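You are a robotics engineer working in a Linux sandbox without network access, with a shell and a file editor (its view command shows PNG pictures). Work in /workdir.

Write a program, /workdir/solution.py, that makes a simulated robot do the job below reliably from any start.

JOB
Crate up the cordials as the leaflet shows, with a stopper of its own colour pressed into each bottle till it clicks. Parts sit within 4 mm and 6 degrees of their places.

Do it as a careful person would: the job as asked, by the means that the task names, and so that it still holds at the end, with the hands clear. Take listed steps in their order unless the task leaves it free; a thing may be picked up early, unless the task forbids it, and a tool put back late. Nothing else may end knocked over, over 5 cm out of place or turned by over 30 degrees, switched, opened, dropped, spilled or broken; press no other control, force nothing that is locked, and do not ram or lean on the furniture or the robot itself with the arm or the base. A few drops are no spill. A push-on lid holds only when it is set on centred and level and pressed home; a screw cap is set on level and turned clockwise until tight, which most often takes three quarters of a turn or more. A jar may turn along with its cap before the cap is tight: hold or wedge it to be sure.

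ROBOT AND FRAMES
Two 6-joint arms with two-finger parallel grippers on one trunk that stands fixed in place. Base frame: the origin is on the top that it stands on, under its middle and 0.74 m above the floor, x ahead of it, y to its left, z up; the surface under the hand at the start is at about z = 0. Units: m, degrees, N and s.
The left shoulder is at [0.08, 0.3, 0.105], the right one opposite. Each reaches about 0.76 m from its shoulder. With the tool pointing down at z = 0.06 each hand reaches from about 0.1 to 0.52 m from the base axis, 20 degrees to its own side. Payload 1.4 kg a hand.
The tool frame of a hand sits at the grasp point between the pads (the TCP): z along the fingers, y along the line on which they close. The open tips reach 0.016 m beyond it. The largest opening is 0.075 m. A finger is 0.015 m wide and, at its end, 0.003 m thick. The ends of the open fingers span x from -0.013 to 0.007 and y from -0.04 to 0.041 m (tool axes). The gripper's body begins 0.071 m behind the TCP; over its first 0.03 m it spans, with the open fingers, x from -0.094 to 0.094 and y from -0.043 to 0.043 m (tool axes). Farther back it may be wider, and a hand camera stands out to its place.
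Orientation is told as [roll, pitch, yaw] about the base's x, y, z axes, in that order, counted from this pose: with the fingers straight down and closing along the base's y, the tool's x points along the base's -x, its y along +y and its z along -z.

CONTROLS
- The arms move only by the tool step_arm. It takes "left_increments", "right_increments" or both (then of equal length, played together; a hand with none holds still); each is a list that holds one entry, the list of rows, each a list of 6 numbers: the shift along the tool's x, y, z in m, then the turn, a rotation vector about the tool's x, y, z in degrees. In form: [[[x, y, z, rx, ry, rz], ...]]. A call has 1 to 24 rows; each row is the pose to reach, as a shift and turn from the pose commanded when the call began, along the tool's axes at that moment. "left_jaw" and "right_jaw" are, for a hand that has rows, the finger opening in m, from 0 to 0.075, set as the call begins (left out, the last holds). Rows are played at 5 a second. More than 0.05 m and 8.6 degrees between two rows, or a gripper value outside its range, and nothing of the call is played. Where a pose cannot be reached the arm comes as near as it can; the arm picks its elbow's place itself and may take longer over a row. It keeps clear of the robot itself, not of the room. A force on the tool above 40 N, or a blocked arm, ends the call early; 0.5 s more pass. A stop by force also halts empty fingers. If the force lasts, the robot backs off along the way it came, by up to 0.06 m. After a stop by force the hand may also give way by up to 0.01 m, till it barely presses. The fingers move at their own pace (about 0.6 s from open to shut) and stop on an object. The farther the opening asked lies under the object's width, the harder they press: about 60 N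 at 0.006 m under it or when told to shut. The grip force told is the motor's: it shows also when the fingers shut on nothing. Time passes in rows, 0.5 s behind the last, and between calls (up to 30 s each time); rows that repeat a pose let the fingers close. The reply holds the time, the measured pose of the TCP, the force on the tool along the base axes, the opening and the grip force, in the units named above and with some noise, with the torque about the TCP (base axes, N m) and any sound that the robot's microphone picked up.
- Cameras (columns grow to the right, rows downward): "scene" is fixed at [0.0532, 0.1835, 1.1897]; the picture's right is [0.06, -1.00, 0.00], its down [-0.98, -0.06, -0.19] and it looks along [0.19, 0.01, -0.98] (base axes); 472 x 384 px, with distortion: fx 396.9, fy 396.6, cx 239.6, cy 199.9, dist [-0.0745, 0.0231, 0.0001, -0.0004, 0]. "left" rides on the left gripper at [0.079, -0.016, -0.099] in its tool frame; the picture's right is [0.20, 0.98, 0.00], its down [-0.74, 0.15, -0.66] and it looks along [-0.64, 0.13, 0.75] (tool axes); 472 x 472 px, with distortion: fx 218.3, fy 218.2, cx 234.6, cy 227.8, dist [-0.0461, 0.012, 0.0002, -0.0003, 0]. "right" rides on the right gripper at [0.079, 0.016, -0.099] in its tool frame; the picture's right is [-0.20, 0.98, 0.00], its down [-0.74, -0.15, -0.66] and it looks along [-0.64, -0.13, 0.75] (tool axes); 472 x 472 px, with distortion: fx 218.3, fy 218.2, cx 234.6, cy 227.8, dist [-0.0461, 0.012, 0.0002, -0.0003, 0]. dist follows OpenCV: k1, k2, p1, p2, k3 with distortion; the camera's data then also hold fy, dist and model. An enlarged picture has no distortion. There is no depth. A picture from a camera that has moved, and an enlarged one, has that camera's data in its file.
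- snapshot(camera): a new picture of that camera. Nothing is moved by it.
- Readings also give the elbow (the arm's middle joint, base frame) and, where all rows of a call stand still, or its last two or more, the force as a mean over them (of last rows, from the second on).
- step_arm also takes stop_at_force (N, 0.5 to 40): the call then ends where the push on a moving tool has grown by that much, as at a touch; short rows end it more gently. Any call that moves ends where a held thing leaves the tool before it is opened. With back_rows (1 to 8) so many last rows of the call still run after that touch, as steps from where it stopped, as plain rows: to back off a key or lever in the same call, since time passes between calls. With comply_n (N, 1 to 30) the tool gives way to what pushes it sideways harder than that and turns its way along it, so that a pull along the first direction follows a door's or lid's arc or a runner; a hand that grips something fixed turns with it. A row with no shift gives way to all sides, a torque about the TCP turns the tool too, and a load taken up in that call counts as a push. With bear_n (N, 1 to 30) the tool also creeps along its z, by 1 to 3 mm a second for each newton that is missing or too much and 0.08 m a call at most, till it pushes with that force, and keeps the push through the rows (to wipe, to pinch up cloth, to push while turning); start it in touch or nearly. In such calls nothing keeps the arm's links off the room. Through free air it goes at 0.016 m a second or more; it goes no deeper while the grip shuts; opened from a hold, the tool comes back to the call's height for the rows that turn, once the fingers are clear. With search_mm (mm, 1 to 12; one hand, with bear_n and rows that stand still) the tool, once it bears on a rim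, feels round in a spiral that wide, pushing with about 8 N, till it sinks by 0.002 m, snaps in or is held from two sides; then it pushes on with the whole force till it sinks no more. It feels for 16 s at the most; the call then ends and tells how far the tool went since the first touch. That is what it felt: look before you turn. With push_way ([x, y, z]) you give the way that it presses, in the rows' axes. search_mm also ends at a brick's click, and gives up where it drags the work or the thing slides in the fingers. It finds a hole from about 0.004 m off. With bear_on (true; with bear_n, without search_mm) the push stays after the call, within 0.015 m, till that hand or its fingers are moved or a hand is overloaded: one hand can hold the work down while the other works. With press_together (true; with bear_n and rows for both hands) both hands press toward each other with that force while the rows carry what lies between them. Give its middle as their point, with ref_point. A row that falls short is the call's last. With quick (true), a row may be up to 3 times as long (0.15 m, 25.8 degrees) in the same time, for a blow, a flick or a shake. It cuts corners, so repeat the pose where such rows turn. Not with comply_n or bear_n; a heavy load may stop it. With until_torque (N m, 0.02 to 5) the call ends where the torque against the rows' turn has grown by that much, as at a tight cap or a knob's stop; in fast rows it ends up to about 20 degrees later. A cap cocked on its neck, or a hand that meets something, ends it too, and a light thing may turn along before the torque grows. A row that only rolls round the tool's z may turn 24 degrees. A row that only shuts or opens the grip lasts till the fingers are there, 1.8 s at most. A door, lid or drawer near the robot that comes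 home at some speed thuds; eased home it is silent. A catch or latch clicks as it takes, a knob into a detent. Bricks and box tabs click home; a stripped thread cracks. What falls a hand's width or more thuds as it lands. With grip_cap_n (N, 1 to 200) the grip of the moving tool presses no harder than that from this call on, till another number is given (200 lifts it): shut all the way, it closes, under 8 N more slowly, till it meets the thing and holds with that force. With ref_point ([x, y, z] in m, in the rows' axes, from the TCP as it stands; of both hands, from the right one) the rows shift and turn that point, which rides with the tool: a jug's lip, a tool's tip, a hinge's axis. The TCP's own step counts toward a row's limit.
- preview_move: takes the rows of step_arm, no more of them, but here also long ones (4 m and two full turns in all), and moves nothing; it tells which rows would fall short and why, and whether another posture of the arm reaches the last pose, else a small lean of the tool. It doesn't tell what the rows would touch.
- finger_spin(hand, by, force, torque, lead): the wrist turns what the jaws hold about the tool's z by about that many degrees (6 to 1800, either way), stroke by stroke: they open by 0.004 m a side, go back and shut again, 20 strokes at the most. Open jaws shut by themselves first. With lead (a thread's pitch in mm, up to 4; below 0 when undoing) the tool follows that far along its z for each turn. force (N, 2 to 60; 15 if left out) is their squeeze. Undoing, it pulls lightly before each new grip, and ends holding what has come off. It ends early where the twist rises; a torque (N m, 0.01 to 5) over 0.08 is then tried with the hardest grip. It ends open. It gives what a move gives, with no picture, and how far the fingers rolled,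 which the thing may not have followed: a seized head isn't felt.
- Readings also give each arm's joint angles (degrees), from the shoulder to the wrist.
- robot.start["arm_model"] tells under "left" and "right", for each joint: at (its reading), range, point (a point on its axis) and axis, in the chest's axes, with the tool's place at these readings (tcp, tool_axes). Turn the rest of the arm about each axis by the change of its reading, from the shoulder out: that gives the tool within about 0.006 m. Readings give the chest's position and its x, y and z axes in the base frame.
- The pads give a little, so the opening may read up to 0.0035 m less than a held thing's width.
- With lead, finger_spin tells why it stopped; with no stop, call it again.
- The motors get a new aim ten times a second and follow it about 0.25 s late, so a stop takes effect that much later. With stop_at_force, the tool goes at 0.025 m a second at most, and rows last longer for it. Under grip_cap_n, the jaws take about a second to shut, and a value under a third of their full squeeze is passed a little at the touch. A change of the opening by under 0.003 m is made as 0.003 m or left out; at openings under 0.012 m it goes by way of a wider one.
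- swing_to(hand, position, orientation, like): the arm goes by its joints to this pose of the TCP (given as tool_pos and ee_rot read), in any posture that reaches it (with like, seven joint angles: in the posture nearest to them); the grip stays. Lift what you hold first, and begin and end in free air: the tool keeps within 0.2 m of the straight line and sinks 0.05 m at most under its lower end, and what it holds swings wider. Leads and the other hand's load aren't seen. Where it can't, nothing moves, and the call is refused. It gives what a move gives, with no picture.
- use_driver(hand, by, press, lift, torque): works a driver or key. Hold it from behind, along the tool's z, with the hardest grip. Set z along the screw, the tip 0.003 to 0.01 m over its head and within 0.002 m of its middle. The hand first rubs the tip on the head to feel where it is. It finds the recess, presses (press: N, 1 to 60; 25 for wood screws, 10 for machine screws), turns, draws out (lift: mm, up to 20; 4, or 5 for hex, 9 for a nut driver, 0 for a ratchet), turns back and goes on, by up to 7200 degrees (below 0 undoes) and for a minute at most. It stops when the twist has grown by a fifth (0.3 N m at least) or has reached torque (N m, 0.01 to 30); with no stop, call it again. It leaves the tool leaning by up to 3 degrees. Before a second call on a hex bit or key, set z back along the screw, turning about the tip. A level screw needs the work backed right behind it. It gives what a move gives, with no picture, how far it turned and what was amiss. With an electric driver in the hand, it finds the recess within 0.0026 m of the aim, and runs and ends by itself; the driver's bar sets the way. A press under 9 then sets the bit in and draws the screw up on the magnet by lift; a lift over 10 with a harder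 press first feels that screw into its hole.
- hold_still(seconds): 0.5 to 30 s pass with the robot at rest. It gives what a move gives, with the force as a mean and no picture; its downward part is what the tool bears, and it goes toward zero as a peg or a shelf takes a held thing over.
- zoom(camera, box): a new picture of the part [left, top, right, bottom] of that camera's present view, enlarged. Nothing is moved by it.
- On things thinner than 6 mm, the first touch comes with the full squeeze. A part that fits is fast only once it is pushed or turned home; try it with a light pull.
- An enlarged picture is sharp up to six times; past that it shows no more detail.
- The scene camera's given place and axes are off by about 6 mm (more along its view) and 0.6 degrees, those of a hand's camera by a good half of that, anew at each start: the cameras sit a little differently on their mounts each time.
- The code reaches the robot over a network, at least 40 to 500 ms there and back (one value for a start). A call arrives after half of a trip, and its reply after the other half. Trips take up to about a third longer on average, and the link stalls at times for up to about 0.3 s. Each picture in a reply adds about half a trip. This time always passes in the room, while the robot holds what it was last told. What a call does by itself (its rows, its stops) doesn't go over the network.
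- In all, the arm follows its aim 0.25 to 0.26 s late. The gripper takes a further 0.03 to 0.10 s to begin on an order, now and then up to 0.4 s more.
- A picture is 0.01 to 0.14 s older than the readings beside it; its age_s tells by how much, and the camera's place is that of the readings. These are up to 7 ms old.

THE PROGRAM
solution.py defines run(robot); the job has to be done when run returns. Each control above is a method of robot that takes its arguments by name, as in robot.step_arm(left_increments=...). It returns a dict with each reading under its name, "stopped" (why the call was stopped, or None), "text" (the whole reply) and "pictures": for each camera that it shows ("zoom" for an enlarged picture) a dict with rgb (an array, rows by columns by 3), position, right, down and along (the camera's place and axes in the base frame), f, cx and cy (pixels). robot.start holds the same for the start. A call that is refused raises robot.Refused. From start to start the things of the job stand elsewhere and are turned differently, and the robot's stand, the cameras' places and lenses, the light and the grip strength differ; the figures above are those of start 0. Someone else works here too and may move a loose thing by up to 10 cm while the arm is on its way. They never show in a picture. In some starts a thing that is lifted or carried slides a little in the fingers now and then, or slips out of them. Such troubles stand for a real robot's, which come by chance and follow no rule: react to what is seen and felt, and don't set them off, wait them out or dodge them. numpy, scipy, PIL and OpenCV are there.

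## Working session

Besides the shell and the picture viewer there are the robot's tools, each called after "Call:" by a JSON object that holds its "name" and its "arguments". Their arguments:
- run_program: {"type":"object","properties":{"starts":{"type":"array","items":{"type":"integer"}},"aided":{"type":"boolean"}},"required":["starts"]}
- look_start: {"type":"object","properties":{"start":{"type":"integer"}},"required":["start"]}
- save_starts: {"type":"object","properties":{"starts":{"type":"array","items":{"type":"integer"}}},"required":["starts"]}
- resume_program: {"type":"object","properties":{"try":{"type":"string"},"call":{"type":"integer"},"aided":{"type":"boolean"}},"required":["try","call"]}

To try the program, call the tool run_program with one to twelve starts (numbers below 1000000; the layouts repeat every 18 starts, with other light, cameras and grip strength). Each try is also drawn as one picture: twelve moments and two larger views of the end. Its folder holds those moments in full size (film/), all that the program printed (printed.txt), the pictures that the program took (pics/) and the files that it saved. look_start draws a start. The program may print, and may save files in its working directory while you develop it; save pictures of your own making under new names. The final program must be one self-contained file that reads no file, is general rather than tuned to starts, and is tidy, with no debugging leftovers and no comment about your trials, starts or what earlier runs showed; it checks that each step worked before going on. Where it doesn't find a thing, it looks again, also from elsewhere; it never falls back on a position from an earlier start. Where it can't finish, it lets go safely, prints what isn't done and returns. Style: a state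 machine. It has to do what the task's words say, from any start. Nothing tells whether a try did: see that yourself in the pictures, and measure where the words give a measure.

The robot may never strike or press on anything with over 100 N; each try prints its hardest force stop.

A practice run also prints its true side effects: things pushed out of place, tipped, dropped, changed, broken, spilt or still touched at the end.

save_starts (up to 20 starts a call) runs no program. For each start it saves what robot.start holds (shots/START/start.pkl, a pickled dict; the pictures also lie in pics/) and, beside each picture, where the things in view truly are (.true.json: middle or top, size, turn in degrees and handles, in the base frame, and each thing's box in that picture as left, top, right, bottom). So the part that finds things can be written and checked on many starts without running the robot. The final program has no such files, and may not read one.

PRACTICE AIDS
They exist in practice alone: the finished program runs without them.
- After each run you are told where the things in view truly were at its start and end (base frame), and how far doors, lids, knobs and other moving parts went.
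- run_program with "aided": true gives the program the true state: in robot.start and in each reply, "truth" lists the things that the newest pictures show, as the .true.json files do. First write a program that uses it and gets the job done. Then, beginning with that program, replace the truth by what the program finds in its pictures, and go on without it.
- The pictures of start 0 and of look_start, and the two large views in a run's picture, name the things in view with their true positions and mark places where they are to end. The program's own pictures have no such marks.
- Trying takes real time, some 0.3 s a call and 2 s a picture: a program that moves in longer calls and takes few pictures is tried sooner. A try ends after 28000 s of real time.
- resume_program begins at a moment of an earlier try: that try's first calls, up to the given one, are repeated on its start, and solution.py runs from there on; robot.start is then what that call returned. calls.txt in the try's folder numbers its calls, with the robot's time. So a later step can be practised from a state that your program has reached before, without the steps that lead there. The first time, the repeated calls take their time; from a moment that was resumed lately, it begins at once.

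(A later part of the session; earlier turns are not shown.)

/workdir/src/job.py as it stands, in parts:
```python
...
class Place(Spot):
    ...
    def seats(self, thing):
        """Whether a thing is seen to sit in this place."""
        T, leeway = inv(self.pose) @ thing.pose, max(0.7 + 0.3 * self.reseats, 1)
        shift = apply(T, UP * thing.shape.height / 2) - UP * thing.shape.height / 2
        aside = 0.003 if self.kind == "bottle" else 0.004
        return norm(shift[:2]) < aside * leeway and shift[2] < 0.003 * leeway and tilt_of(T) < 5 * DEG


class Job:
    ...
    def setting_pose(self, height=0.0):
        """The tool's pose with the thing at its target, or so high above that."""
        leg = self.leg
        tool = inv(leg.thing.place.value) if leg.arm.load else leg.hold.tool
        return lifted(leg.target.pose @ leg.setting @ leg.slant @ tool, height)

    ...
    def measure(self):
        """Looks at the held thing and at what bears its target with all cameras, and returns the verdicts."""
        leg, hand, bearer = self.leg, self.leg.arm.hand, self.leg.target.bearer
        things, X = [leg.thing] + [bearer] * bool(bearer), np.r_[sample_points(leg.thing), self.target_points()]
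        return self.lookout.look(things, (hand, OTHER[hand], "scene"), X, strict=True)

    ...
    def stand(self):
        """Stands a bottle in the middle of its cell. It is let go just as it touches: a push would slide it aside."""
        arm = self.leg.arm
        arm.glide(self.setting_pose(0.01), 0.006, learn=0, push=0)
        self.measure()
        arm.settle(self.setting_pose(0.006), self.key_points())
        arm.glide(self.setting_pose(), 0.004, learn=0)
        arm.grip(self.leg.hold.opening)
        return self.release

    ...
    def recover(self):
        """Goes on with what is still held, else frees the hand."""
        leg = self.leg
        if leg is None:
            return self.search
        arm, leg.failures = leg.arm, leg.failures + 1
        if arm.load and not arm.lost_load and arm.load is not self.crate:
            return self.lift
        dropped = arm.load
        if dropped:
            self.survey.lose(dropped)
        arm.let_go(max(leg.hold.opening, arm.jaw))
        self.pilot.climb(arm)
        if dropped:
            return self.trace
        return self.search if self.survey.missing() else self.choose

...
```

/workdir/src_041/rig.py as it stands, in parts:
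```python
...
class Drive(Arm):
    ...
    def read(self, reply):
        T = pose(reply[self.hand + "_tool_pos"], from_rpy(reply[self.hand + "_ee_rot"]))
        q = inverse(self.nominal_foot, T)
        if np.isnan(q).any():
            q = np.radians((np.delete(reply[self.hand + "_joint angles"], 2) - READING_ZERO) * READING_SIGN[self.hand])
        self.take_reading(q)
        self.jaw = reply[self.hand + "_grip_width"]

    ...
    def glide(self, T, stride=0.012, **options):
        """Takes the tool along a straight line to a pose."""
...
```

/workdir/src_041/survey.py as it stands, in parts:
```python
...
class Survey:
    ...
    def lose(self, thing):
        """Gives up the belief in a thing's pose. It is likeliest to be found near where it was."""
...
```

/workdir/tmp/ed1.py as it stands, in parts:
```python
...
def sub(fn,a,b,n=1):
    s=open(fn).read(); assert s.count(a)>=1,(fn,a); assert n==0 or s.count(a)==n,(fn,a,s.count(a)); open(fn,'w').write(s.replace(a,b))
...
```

```bash
cd /workdir && cat src/look.py
```

```text
from survey import *

# ---------------------------------------------------------------- getting about and looking

HOME = np.radians([0, -15, -25, -15, 0, 0])
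ABOVE_BOTTLES, ABOVE_ALL = 0.2, 0.29


def sample_points(thing):
    """A few points spread over a thing's outside."""
    corners = np.concatenate([solid.corners for solid in thing.shape.solids])
    return apply(thing.pose, corners[::max(len(corners) // 12, 1)])


def trust_in(thing, fits):
    """The trust in each sample of a thing and of what rides on it (of all things, for None) in some fits."""
    outlines = [outline for fit in fits for part, outline in fit.items() if thing is None or part.rides_on(thing)]
    return np.concatenate([outline.trust for outline in outlines] + [[0]])


def merit_of(trust):
    return (trust - 0.25).sum()


def clearly_better(trust, other):
    return merit_of(trust) > max(1.2 * merit_of(other), 0) + 3


def misfits(thing, fits, least):
    """Whether much of a thing is in sight, and yet its edges are not where they should be."""
    trust = trust_in(thing, fits)
    return len(trust) > 40 and trust.mean() < least


class Pilot:
    """Takes the arms from place to place through free air."""

    def __init__(self, rig):
        self.rig = rig

    def space(self, arm, floor=0.0, robot_balls=None):
        things = [thing for thing in self.rig.known() if not (arm.load and thing.rides_on(arm.load))]
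        robot_balls = np.r_[self.rig.stand_balls(), self.rig.other(arm).balls()] if robot_balls is None else robot_balls
        return Space(arm, things, robot_balls, self.rig.walls(), floor)

    def ascent(self, arm, q, height):
        """Postures from q straight up, the tool leaning out as far as it must, till the hand is above a height."""
        space, T, path, extra = self.space(arm), forward(arm.foot.value, q), [q], 0.0
        while (arm_balls(link_frames(space.foot, path[-1]), arm.on_tool())[BASE_COUNT:] @ [0, 0, 1, -1]).min() < height:
            T, leans = lifted(T, 0.02), extra + np.arange(0, 14) * DEG
            Q = space.solve(pose(T[:3, 3]) @ turn(2, q[0]) @ turn(1, -leans) @ turn(2, -q[0]) @ pose(R=T[:3, :3]))
            if np.isnan(Q).all():
                break
            k = np.isnan(Q[:, 0]).argmin()
            extra = leans[k]
            path.append(Q[k])

    def rise(self, arm):
        """Lifts a hand clear of all that may stand on the table, before any of it is known."""
        path = self.ascent(arm, arm.joints, ABOVE_ALL)
        if len(path) > 1:
            arm.follow(path, 0.02)

    def overhead(self, arm, q):
        """A posture over q that is clear of the bottles, as far as there is room."""
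        path = self.ascent(arm, q, ABOVE_BOTTLES)
        room = self.space(arm).clearance(path, arm.on_tool())
        return path[np.flatnonzero(room >= min(room[0], 0.02))[-1]]

    def parked(self, arm, swivel):
        """A free posture with the hand high up, swung outward by about this angle."""
        Q = HOME + np.outer(swivel + np.radians([0, 20, -20, 40, -40, 60]), np.eye(6)[0] * SIDE[arm.hand])
        return Q[np.minimum(self.space(arm).clearance(Q, arm.on_tool()), 0.026).argmax()]

    def route(self, arm, q, jaw=None, floor=0.0):
        upright = arm.load.place.value[:3, :3] @ arm.load.pose[2, :3] if arm.load and self.keeps_level(arm, q) else None
        for margin, effort in ((0.025, 60), (0.014, 300), (0.009, 700))[:2 if floor else 3]:
            router = Router(self.space(arm, floor), arm.on_tool(jaw or 0.0), self.rig.rng, upright, margin)
            path = router.route(arm.joints, q, effort)
            if path is not None:
                return path
            upright = upright if arm.load and arm.load.kind == "bottle" else None
        return None

    @staticmethod
    def keeps_level(arm, q):
        """Whether what the arm holds is to stay as it is against the vertical."""
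        return forward(arm.foot.value, q)[2, :3] @ arm.pose[2, :3] > np.cos(12 * DEG)

    def go(self, arm, q, jaw=None):
        """Takes an arm to a posture. The other one steps aside where it bars the way."""
        path, other = self.route(arm, q, jaw), self.rig.other(arm)
        if path is None and other.load is None:
            aside = self.route(other, self.parked(other, 50 * DEG))
            if aside is not None:
                other.follow(aside)
                path = self.route(arm, q, jaw)
        if path is None:
            raise Trouble(f"the {arm.hand} arm finds no free way")
        arm.follow(path, 0.025 if arm.load else 0.04, jaw)
        if arm.distance_to(forward(arm.foot.value, q)) > 0.02:
            arm.regain()
            raise Trouble(f"the {arm.hand} arm has not arrived")

    def climb(self, arm):
        """Takes an empty hand straight up over the bottles, as far as there is room."""
        path = self.ascent(arm, arm.joints, ABOVE_BOTTLES)
        room = self.space(arm).clearance(path, arm.on_tool())
        path = path[:(room < min(room[0], 0.008) - 0.001).argmax() or None]
        if len(path) > 1:
            arm.follow(path, 0.04)

    def fly(self, arm, q, jaw=None):
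        self.climb(arm)
        self.go(arm, q, jaw)


class Lookout:
    """Puts the cameras where they see what matters, and holds the belief against their pictures."""
    ENOUGH_FIXES = 5  # a fix is a picture from a hand that fits the known things, and so tells the errors of its arm

    def __init__(self, rig, pilot, survey):
        self.rig, self.pilot, self.survey = rig, pilot, survey
        self.fixes = dict.fromkeys(HANDS, 0)

    def high_postures(self, arm, floor, count, robot_balls=None):
        """Free postures at random."""
        Q = self.rig.rng.uniform([-115, -60, -55, -100, -50, -80], [115, 70, 45, -8, 50, 80], (count, 6)) * DEG
        Q[:, 0] = Q[:, 0] * 0.85 - 15 * DEG * SIDE[arm.hand]
        Q[:, 3] = np.clip(self.rig.rng.uniform(-75, 25, count) * DEG - Q[:, 1] - Q[:, 2], -120 * DEG, -8 * DEG)
        space = self.pilot.space(arm, floor, robot_balls)
        return Q[(space.slack(Q) > 0) & (space.clearance(Q, hand_balls(arm.hand, OPEN)) >= space.NEAR)]

    def shade(self, arm, Q, X):
        """For each posture: which points the arm would hide from the scene camera."""
        balls = arm_balls(link_frames(arm.foot.value, Q), PALM_BALLS[::3] + [0, 0, 0, 0.025])
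        return np.array([behind_balls(self.rig.scene.value[:3, 3], X, b) for b in balls])

    def sight(self, arm, Q, X, balls):
        """For each posture: how near its camera would see each point, as one over the distance."""
        lens = self.rig.lenses[arm.hand]
        own = moved_balls(inv(arm.mount.value), finger_balls(OPEN)[::2] * [1, 1, 1, 1.5])
        cameras, seen = forward(arm.foot.value, Q) @ arm.mount.value, []
        for C, Y in zip(cameras, apply(inv(cameras), X)):
            ok = (Y[:, 2] > 0.12) & lens.shows(lens.project(Y), 25)
            if ok.any():
                ok[ok] = ~behind_balls(np.zeros(3), Y[ok], own) & ~behind_balls(C[:3, 3], X[ok], balls)
            seen.append(ok / np.maximum(norm(Y), 0.25))
        return np.array(seen)

    def uncover(self, arm):
        """Moves an arm to where it hides the least from the scene camera."""
        grid = np.meshgrid(range(-120, 121, 15), (-45, -30, -15, 0), (-40, -20, 0, 20))
        swivel, shoulder, elbow = (angles.ravel() * DEG for angles in grid)
        Q = np.c_[swivel, shoulder, elbow, np.clip(-60 * DEG - shoulder - elbow, -2, -0.15), np.zeros((len(swivel), 2))]
        Q = Q[self.pilot.space(arm, ABOVE_ALL - 0.02).clearance(Q, arm.on_tool()) > 0.025]
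        if len(Q):
            hides = self.shade(arm, Q, TABLE_POINTS) @ self.survey.chances / self.survey.chances.sum()
            best = Q[np.argsort(hides + 0.01 * travel(Q - arm.joints))[:4]]
            routes = (self.pilot.route(arm, q, floor=self.floor) for q in best)
            path = next((path for path in routes if path is not None), None)
            if path is not None:
                arm.follow(path, 0.04)

    @property
    def floor(self):
        """The height over which no thing can be in the way that has not been found."""
        return (ABOVE_BOTTLES if self.survey.leaflet.found else ABOVE_ALL - 0.02) - 0.02

    def tour(self, arm, count):
        """Looks at the table from postures that are unlike each other, which also tells the errors of the arm."""
        rig, survey = self.rig, self.survey
        Q = self.high_postures(arm, self.floor + 0.02, 4000)
        apart, balls = np.full(len(Q), 1.0), rig.other(arm).balls()
        for _ in range(count if len(Q) else 0):
            things = [thing for thing in rig.known() if thing.kind not in ("leaflet", "rack")]
            X, weights = [thing.middle for thing in things], [1 + 4 * (t.root in survey.unproven) for t in things]
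            if survey.sought():
                X += list(TABLE_POINTS[rig.rng.choice(len(TABLE_POINTS), 30, p=survey.chances / survey.chances.sum())])
                weights += [0.5 if self.fixes[arm.hand] < 3 else 2] * 30
            worth = self.sight(arm, Q, np.array(X), balls) @ weights
            k = np.argmax(np.sqrt(worth / (worth.max() + 1e-9)) * apart - 0.05 * travel(Q - arm.joints))
            apart = np.minimum(apart, norm((Q - Q[k]) * [0.8, 0.8, 0.8, 0.8, 1, 0.7]))
            path = self.pilot.route(arm, Q[k], floor=self.floor)
            if path is not None:
                arm.follow(path, 0.04)
                paints = self.watch(rig.picture(arm.hand), arm.hand)
                if paints and survey.sought():
                    survey.search(paints)

    def hunt(self):
        """Looks for all that is missing, with the scene camera and with those of the free hands."""
        survey, arms = self.survey, [arm for arm in self.rig.arms.values() if not arm.load]
        missing = survey.missing()
        for attempt in range(5):
            if attempt == 3:
                survey.lower_the_bar()
            for step in (self.pilot.climb, self.uncover):
                for arm in arms:
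                    step(arm)
            survey.search(self.watch(survey.whole_scene(), "scene"))
            for arm in arms:
                calibrated = self.fixes[arm.hand] >= self.ENOUGH_FIXES
                if not calibrated or survey.sought() or survey.unproven and attempt:
                    self.tour(arm, 3 if calibrated else 7)
            for thing in survey.loose():
                if thing.found and thing in missing and survey.likenesses(thing):
                    self.check(thing)
                if thing.flavour and thing in survey.unproven and attempt == 1:
                    survey.lose(thing)
            missing, doubted = survey.missing(), survey.sought() or survey.unproven.intersection(survey.loose())
            if not missing and min(self.fixes.values()) >= self.ENOUGH_FIXES and (attempt or not doubted):
                return

    def stand_by(self, arm, busy, X, also, face):
        """Posts an arm clear of the other one's busy postures, with its camera on the points X, unless hemmed in.

        A flat thing is not to be seen edge on: face is its normal, and nil for other things.
        """
        other, stand = self.rig.other(arm), self.rig.stand_balls()
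        balls = arm_balls(link_frames(other.foot.value, busy), PALM_BALLS[::3] + [0, 0, 0, 0.025])
        Q = self.high_postures(arm, ABOVE_BOTTLES - 0.02, 2500, stand)
        if self.pilot.space(arm, ABOVE_BOTTLES - 0.04, stand).clearance(arm.joints[None], arm.on_tool())[0] > 0.015:
            Q = np.r_[[arm.joints], Q]
        if not len(Q):
            raise Trouble(f"the {arm.hand} arm finds no room")
        own = arm_balls(link_frames(arm.foot.value, Q), hand_balls(arm.hand, OPEN)[::4])[:, FIXED_COUNT:]
        gaps = np.min([ball_gaps(own, posed).min(1) for posed in balls], 0) + 0.015 * (travel(Q - arm.joints) < 0.001)
        Q = Q[gaps >= min(0.075, gaps.max() - 0.008)]
        rays = unit(X.mean(0) - (forward(arm.foot.value, Q) @ arm.mount.value)[:, :3, 3])
        across = norm(np.cross(rays, unit(X.mean(0) - self.rig.scene.value[:3, 3])))
        worth = np.sqrt(self.sight(arm, Q, X, balls[-1]).mean(1) / 3) * (0.4 + 0.6 * across) * (rays[:, 2] < -0.2)
        worth *= 1 - 0.7 * np.maximum(norm(face) - np.abs(rays @ face) / 0.45, 0)
        Q, worth = Q[worth >= np.sort(worth)[-80:][0]], worth[worth >= np.sort(worth)[-80:][0]]
        worth -= self.shade(arm, Q, X).mean(1) + 0.3 * self.shade(arm, Q, also).mean(1)
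        q = Q[np.argmax(worth + 0.15 * (travel(Q - arm.joints) < 0.001))]
        if travel(q - arm.joints) > 0.001 and (not other.load or self.pilot.route(arm, q, OPEN) is not None):
            self.pilot.fly(arm, q, OPEN)

    def verdict(self, thing, outlines, paints):
        """Whether a view bears a thing's pose out (1), gainsays it (-1) or can't tell (0)."""
        def judged(value, low, high):
            return int(value > high) - int(value < low)

        parts, votes = [thing] if thing.flavour else self.survey.family(thing), 0
        for part in parts:
            if part.flavour:
                seen, match = paints.agreement(part, self.rig.known(), self.rig.balls())
                samples = len(outlines[part].edge) if part in outlines else 0
                edges = np.clip(3 * (outlines[part].support - 0.3), -0.4, 0.6) if samples > 25 else 0
                if seen > 0.25:  # in the hand's shadow the paint is hard to tell
                    votes += judged(max(match, -0.5 if part.held else -1) + edges, -0.2, 0.2)
                elif part is thing and samples > 40:
                    votes += judged(edges, -0.35, 0.1)
        wood = np.concatenate([outlines[part].trust for part in parts if part in outlines and not part.flavour] + [[]])
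        return int(np.sign(votes + (2 * judged(wood.mean(), 0.3, 0.45) if len(wood) > 15 else 0)))

    def watch(self, view, camera):
        """Holds the loose things against a wide view. Returns its paints, unless the camera could not be placed."""
        rig, survey, saved = self.rig, self.survey, self.rig.belief.save()
        outlines, paints = rig.fit(view), Paints(view, rig)
        verdicts = {thing: self.verdict(thing, outlines, paints) for thing in survey.loose() if thing.found}
        if camera in HANDS and sum(verdicts.values()) < (2 if self.fixes[camera] < 3 else 0):
            rig.belief.restore(saved)
            paints = None
            if self.fixes[camera] < self.ENOUGH_FIXES:
                return None
        elif camera in HANDS:
            self.fixes[camera] += 1
            survey.prove([thing for thing, verdict in verdicts.items() if verdict > 0], view)
        for thing, verdict in verdicts.items():
            if verdict < 0 and not survey.often_lost(thing):
                self.check(thing)
        return paints

    def check(self, thing):
        """Takes a closer look at a loose thing, and loses it where that does not bear it out."""
        verdicts = self.look([thing], [name for name in CAMERAS if self.fixes.get(name, 1)], thorough=True)[thing]
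        if min(verdicts, default=0) < 0 and sum(verdicts) < (thing in self.survey.unproven):
            self.survey.lose(thing)

    def all_in_place(self, cameras):
        """Whether the loose things still are where they were."""
        missing = len(self.survey.missing())
        for name in cameras:
            self.watch(self.rig.picture(name), name)
        return len(self.survey.missing()) == missing

    def close_views(self, things, cameras, X):
        """Enlarged views of the points X, from those cameras that would show any of the things."""
        rig, views = self.rig, []
        parts = [part for thing in things for part in self.survey.family(thing)]
        for name in cameras:
            lens = rig.lenses[name]
            ahead = X[apply(inv(lens.camera()[0]), X)[:, 2] > 0.03]
            shown = [len(Outline(lens, part, rig.known(), rig.balls()).edge) for part in parts]
            if len(ahead) and max(shown, default=0) >= 6:
                views.append(rig.picture_of(name, (ahead[:, None] + corners(*[(-0.014, 0.014)] * 3)).reshape(-1, 3)))
        return views

    def better_pose(self, thing, views, fits, thorough):
        """A pose, beyond the doubt that there was, which the views bear out clearly better; or None."""
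        trust = trust_in(thing, fits)
        guesses = [(T, 0.3) for T in self.survey.likenesses(thing)] if thorough else []
        if thorough and thing.kind == "stopper" and not thing.bearer and trust.mean() < 0.5:
            guesses += [(T, 0.3) for view in views for T in self.survey.nearby(thing, Paints(view, self.rig))]
        if thorough and "divider" in thing.kind and trust.mean() < 0.35:
            guesses += [(T, 4) for T in self.survey.slants(thing)]
        if thing.held and thing.kind == "stopper" and len(views) > 1 and trust.mean() < 0.68:
            guesses += [(T, 0.2) for T in self.survey.depths(thing)]
        if thing.held and trust.mean() < (0.5 if thing.flavour else 0.66):
            guesses += [(thing.pose, scale) for scale in (1, 1.5, 2, 3)]
            guesses += [(T, 1) for T in self.survey.slides(thing) if trust.mean() < 0.35]
        elif trust.mean() < 0.6:
            guesses += [(thing.pose, 1)]
        orders = [views, views[::-1]][:1 + ("divider" in thing.kind)]  # edge on, a divider's faces are easily mixed up
        trials = [self.survey.trial(thing, T, scale, order) for T, scale in guesses for order in orders]
        best, T = max(trials, key=lambda trial: merit_of(trial[0]), default=(trust, None))
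        return T if clearly_better(best, trust) else None

    def refined_fits(self, things, views, thorough):
        """Fits the belief to some views, and tries other poses for the things that do not fit well."""
        rig = self.rig
        saved, fits = rig.belief.save(), [rig.fit(view) for view in views]
        for thing in things:
            T = self.better_pose(thing, views, fits, thorough)
            if T is not None:
                fitted, T = rig.belief.save(), inv(thing.bearer.pose) @ T if thing.bearer else T
                rig.belief.restore(saved)
                self.survey.suppose(thing, thing.bearer.pose @ T if thing.bearer else T, 0.5)
                supposed, refits = rig.belief.save(), [rig.fit(view) for view in views]
                if merit_of(trust_in(thing, refits)) > merit_of(trust_in(thing, fits)):
                    saved, fits = supposed, refits
                else:
                    rig.belief.restore(fitted)
        return fits

    def look(self, things, cameras, X=None, thorough=False, strict=False):
        """Fits the belief to enlarged pictures of some things. Returns the verdicts on each and on what bears it.

        In a strict look it is not enough that the first thing is about there: its edges have to fit, too, or else
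        nothing is learnt from the pictures.
        """
        rig, X = self.rig, np.concatenate([sample_points(thing) for thing in things]) if X is None else X
        views, first = self.close_views(things, cameras, X), things[0]
        things = list(dict.fromkeys([thing.root for thing in things] + things))
        for thing in rig.known():
            if thing in things or thing.seated and thing.root in things:
                thing.loosen(0.3 if thing.seated else 0.15)
        saved, fits = rig.belief.save(), self.refined_fits(things, views, thorough)
        if any(misfits(thing, fits, 0.42) for thing in things):  # an arm may be farther off than was thought
            fitted = rig.belief.save()
            rig.belief.restore(saved)
            for arm in rig.arms.values():
                arm.wobble.loosen(10 * arm.WOBBLE)
            refits = self.refined_fits(things, views, thorough)
            if clearly_better(trust_in(None, refits), trust_in(None, fits)):
                fits = refits
            else:
                rig.belief.restore(fitted)
        if strict and misfits(first, fits, 0.3):
            rig.belief.restore(saved)
            return {thing: [-1] * (thing is first) for thing in things}
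        paints = [Paints(view, rig) for view in views]
        return {thing: [self.verdict(thing, *shown) for shown in zip(fits, paints)] for thing in things}
```

```bash
cd /workdir && cp -r src src_042 && cat > tmp/e3.py <<'E'
from ed1 import sub
old=open('/workdir/src_041/job.py').read(); new=open('/workdir/src/job.py').read()
def fn(s,name):
    a=s.index('    def %s(self'%name); b=s.index('\n    def ',a+5); return s[a:b]
for name in ('stand','inspect'): new=new.replace(fn(new,name),fn(old,name))
open('/workdir/src/job.py','w').write(new)
sub('job','max(0.7 + 0.3 * self.reseats, 1)','1 + 0.25 * self.reseats')
sub('job','aside = 0.003 if','aside = 0.0026 if')
sub('job','''        dropped = arm.load
        if dropped:
            self.survey.lose(dropped)
''','''        dropped = leg.thing.held
        if dropped:
            self.survey.lose(leg.thing)
''')
E
cat tmp/ed1.py; ./py tmp/e3.py; diff src/job.py src_041/job.py
```

```text
import re
def sub(fn,a,b,n=1):
    s=open(fn).read(); assert s.count(a)>=1,(fn,a); assert n==0 or s.count(a)==n,(fn,a,s.count(a)); open(fn,'w').write(s.replace(a,b))
if __name__=='__main__':
    sub('src/shapes.py','0.074, 0.01, 0.123','0.074, 0.008, 0.123')
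    sub('src/shapes.py','pitch, row, mass = 0.059, 0.0295, 0.3','pitch, row, mass = 0.059, 0.0295, 0.0')
    sub('src/shapes.py','mass, body, neck, lip = 0.25, 0.026, 0.013, 0.0142','mass = 0.38')
    sub('src/shapes.py','mass, plug, head = 0.008, 0.015, 0.015','mass, plug = 0.008, 0.015')
    f='src/belief.py'
    sub(f,'''else value @ twist(change[e.rows])

''','''else value @ twist(change[e.rows])

    def save(self):
        return self.values(), self.covariance.copy()

    def restore(self, saved):
        self.covariance = saved[1].copy()
        self.shift(saved[0], np.zeros(self.SIZE))

''')
    sub(f,'''        self.bearer, self.found = bearer, True

''','''        self.bearer, self.found = bearer, True

    def loosen(self, scale):
        """Allows for a shift that was not seen: a slide in the fingers, play in its place, a push over the table."""
        frame = self.pose
        if isinstance(self.bearer, Arm):
            frame, sigmas = self.bearer.pose, spread([0.004, 0.0003, 0.004], np.radians([0.7, 6, 0.7]))
        elif self.bearer:
            sigmas = spread([0.0015, 0.0015, 0.003], np.radians([2, 2, 1]))
        elif frame[2, 2] > 0.9:
            sigmas = spread([0.008, 0.008, 0], np.radians([0, 0, 4]))
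        else:
            frame, sigmas = pose(self.middle), spread([0.008, 0.008, 0.0005], np.radians([3, 3, 15]))
        self.place.loosen(sigmas * scale, inv(self.pose) @ frame)

''')
    sub(f,'''    def rides_on(self, other):''','''    @property
    def root(self):
        return self.bearer.root if isinstance(self.bearer, Thing) else self

    def rides_on(self, other):''')
    sub(f,'self.jaw, self.load, self.payload = start[hand + "_grip_width"], None, 0.0','self.jaw, self.load, self.push = start[hand + "_grip_width"], None, 0.0')
    sub(f,'''    def payload_torques(self, frames):
        if self.load is None:
            return np.zeros(6)
        middle = apply(frames[6] @ self.load.place.value, UP * self.load.shape.height * 0.4)
        return joint_torques(frames, middle, -9.81 * self.load.shape.mass * UP)

    def torques(self, q):
        frames = link_frames(self.nominal_foot, q + self.zero.value)
        return weight_torques(frames) + self.payload_torques(frames)
''','''    def load_torques(self, frames):
        """Torques from the weight of what is held, and from pushing it straight down on to something."""
        if self.load is None:
            return np.zeros(6)
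        middle = apply(frames[6] @ self.load.place.value, UP * self.load.shape.height * 0.4)
        return joint_torques(frames, middle, (self.push - 9.81 * self.load.shape.mass) * UP)

    def torques(self, q):
        frames = link_frames(self.nominal_foot, q + self.zero.value)
        return weight_torques(frames) + self.load_torques(frames)
''')
16c16
<         T, leeway = inv(self.pose) @ thing.pose, max(0.7 + 0.3 * self.reseats, 1)
---
>         T, leeway = inv(self.pose) @ thing.pose, 1 + 0.3 * self.reseats
87c87
<         return stages + [[Place("stopper", cell.flavour, pose(UP * 0.151), None, (Stopper.plug,))
---
>         return stages + [[Place("stopper", cell.flavour, pose(UP * 0.1505), None, (Stopper.plug,))
93,95d92
<     def cells(self):
<         return self.stages[2] + self.stages[3]
< 
115c112
<         return [(Bottle(cell.flavour), cell.pose) for cell in self.cells()]
---
>         return [(Bottle(cell.flavour), cell.pose) for cell in self.stages[2] + self.stages[3]]
162c159
<         for cell, mouth in zip(self.cells(), self.stages[4]):
---
>         for cell, mouth in zip(self.stages[2] + self.stages[3], self.stages[4]):
258,259c255,256
<         set_in = leg.target.bearer and thing.flavour and norm((thing.pose - leg.target.pose)[:3, 3]) < 0.015
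<         if set_in and leg.target.reseats < 2 + (thing.kind == "bottle") and tilt_of(thing.pose) < 10 * DEG:
---
>         set_in = leg.source.in_neck and leg.source.bearer is leg.target.bearer and leg.target.reseats < 2
>         if set_in and tilt_of(thing.pose) < 10 * DEG:Traceback (most recent call last):
  File "/workdir/tmp/e3.py", line 7, in <module>
    sub('job','max(0.7 + 0.3 * self.reseats, 1)','1 + 0.25 * self.reseats')
    ~~~^^^^^^^^^^^^^^^^^^^^^^^^^^^^^^^^^^^^^^^^^^^^^^^^^^^^^^^^^^^^^^^^^^^^
  File "/workdir/tmp/ed1.py", line 3, in sub
    s=open(fn).read(); assert s.count(a)>=1,(fn,a); assert n==0 or s.count(a)==n,(fn,a,s.count(a)); open(fn,'w').write(s.replace(a,b))
      ~~~~^^^^
FileNotFoundError: [Errno 2] No such file or directory: 'job'
```

```bash
cd /workdir && sed -i "s/sub('job'/sub('src\/job.py'/" tmp/e3.py && ./py tmp/e3.py; diff src/job.py src_041/job.py; cat tmp/endchk.py | head -40
```

```text
16c16
<         T, leeway = inv(self.pose) @ thing.pose, 1 + 0.25 * self.reseats
---
>         T, leeway = inv(self.pose) @ thing.pose, 1 + 0.3 * self.reseats
18c18
<         aside = 0.0026 if self.kind == "bottle" else 0.004
---
>         aside = 0.003 if self.kind == "bottle" else 0.004
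87c87
<         return stages + [[Place("stopper", cell.flavour, pose(UP * 0.151), None, (Stopper.plug,))
---
>         return stages + [[Place("stopper", cell.flavour, pose(UP * 0.1505), None, (Stopper.plug,))
93,95d92
<     def cells(self):
<         return self.stages[2] + self.stages[3]
< 
115c112
<         return [(Bottle(cell.flavour), cell.pose) for cell in self.cells()]
---
>         return [(Bottle(cell.flavour), cell.pose) for cell in self.stages[2] + self.stages[3]]
162c159
<         for cell, mouth in zip(self.cells(), self.stages[4]):
---
>         for cell, mouth in zip(self.stages[2] + self.stages[3], self.stages[4]):
258,259c255,256
<         set_in = leg.target.bearer and thing.flavour and norm((thing.pose - leg.target.pose)[:3, 3]) < 0.015
<         if set_in and leg.target.reseats < 2 + (thing.kind == "bottle") and tilt_of(thing.pose) < 10 * DEG:
---
>         set_in = leg.source.in_neck and leg.source.bearer is leg.target.bearer and leg.target.reseats < 2
>         if set_in and tilt_of(thing.pose) < 10 * DEG:
438c435
<         dropped = leg.thing.held
---
>         dropped = arm.load
440c437
<             self.survey.lose(leg.thing)
---
>             self.survey.lose(dropped)
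import sys,re; sys.path.insert(0,'/workdir/tmp')
from ck import *
np.set_printoptions(precision=1,suppress=True,linewidth=190)
allb=[]
for d in sorted(glob.glob('runs/0*_start*')):
    if int(d[5:8]) not in eval(sys.argv[1]): continue
    try: log=pickle.load(open(d+'/rec.pkl','rb'))
    except Exception: continue
    if 'is packed' not in open(d+'/printed.txt').read(): continue
    r=[e[2] for e in log if isinstance(e[2],dict) and e[2].get('pictures') and 'truth' in e[2]][-1]; tr=r['truth']['things'] if isinstance(r['truth'],dict) else r['truth']
    c=[x for x in tr if 'crate' in x['name']]
    if not c: print(d,'no crate'); continue
    c=c[0]; M=inv(flat_pose(*c['centre'][:2],c['yaw']*DEG)); E=[];D=[]
    for x in tr:
        p=apply(M,np.array(x['centre']))
        if 'bottle' in x['name']: E.append((p[:2]-[np.round(p[0]/.059)*.059,np.sign(p[1])*.0295])*1e3)
        if x['name']=='long divider': D.append((norm(p[:2])*1e3,(x['yaw']-c['yaw']+90)%180-90))
        if x['name']=='short divider': D.append((norm(p[:2]-[np.sign(p[0])*.0295,0])*1e3,(x['yaw']-c['yaw'])%180-90))
    E=np.array(E); allb+=list(E); print(d[5:],len(E),'bottles',np.sort(norm(E))[::-1][:3],'dividers',np.abs(D).max(0))
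print(np.abs(allb).max(0),np.percentile(norm(np.array(allb)),[50,90,99,100]))
print(c)
```

```bash
cd /workdir && ./py - <<'E'
import sys; sys.path.insert(0,'tmp')
from ed1 import sub
sub('src/job.py','''        arm = self.leg.arm
        self.measure()
''','''        arm = self.leg.arm
        arm.glide(self.setting_pose(0.01), 0.006, learn=0, push=0)
        self.measure()
''')
E
sed -n '/def stand/,/def press/p;/def inspect/,/def give_up/p' src/job.py; ./py build.py "" tmp/trace.py tmp/recorder.py
```

```text
    def stand(self):
        """Stands a bottle in its cell. The arm is eased just as the floor takes the weight, lest it spring aside."""
        arm = self.leg.arm
        arm.glide(self.setting_pose(0.01), 0.006, learn=0, push=0)
        self.measure()
        arm.settle(self.setting_pose(0.007), self.key_points())
        arm.glide(self.setting_pose(), 0.004, learn=0, push=0)
        arm.glide(self.setting_pose(), learn=0, push=5)
        return self.release

    def press(self):
    def inspect(self):
        """Takes the hands away and looks the crate over."""
        self.withdraw()
        verdicts = self.lookout.look([place.thing for place in self.places()], CAMERAS)
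        for place in self.places():
            if sum(verdicts[place.thing]) < 0:
                place.thing = None
        return self.report

    def give_up(self):
3008 lines
```

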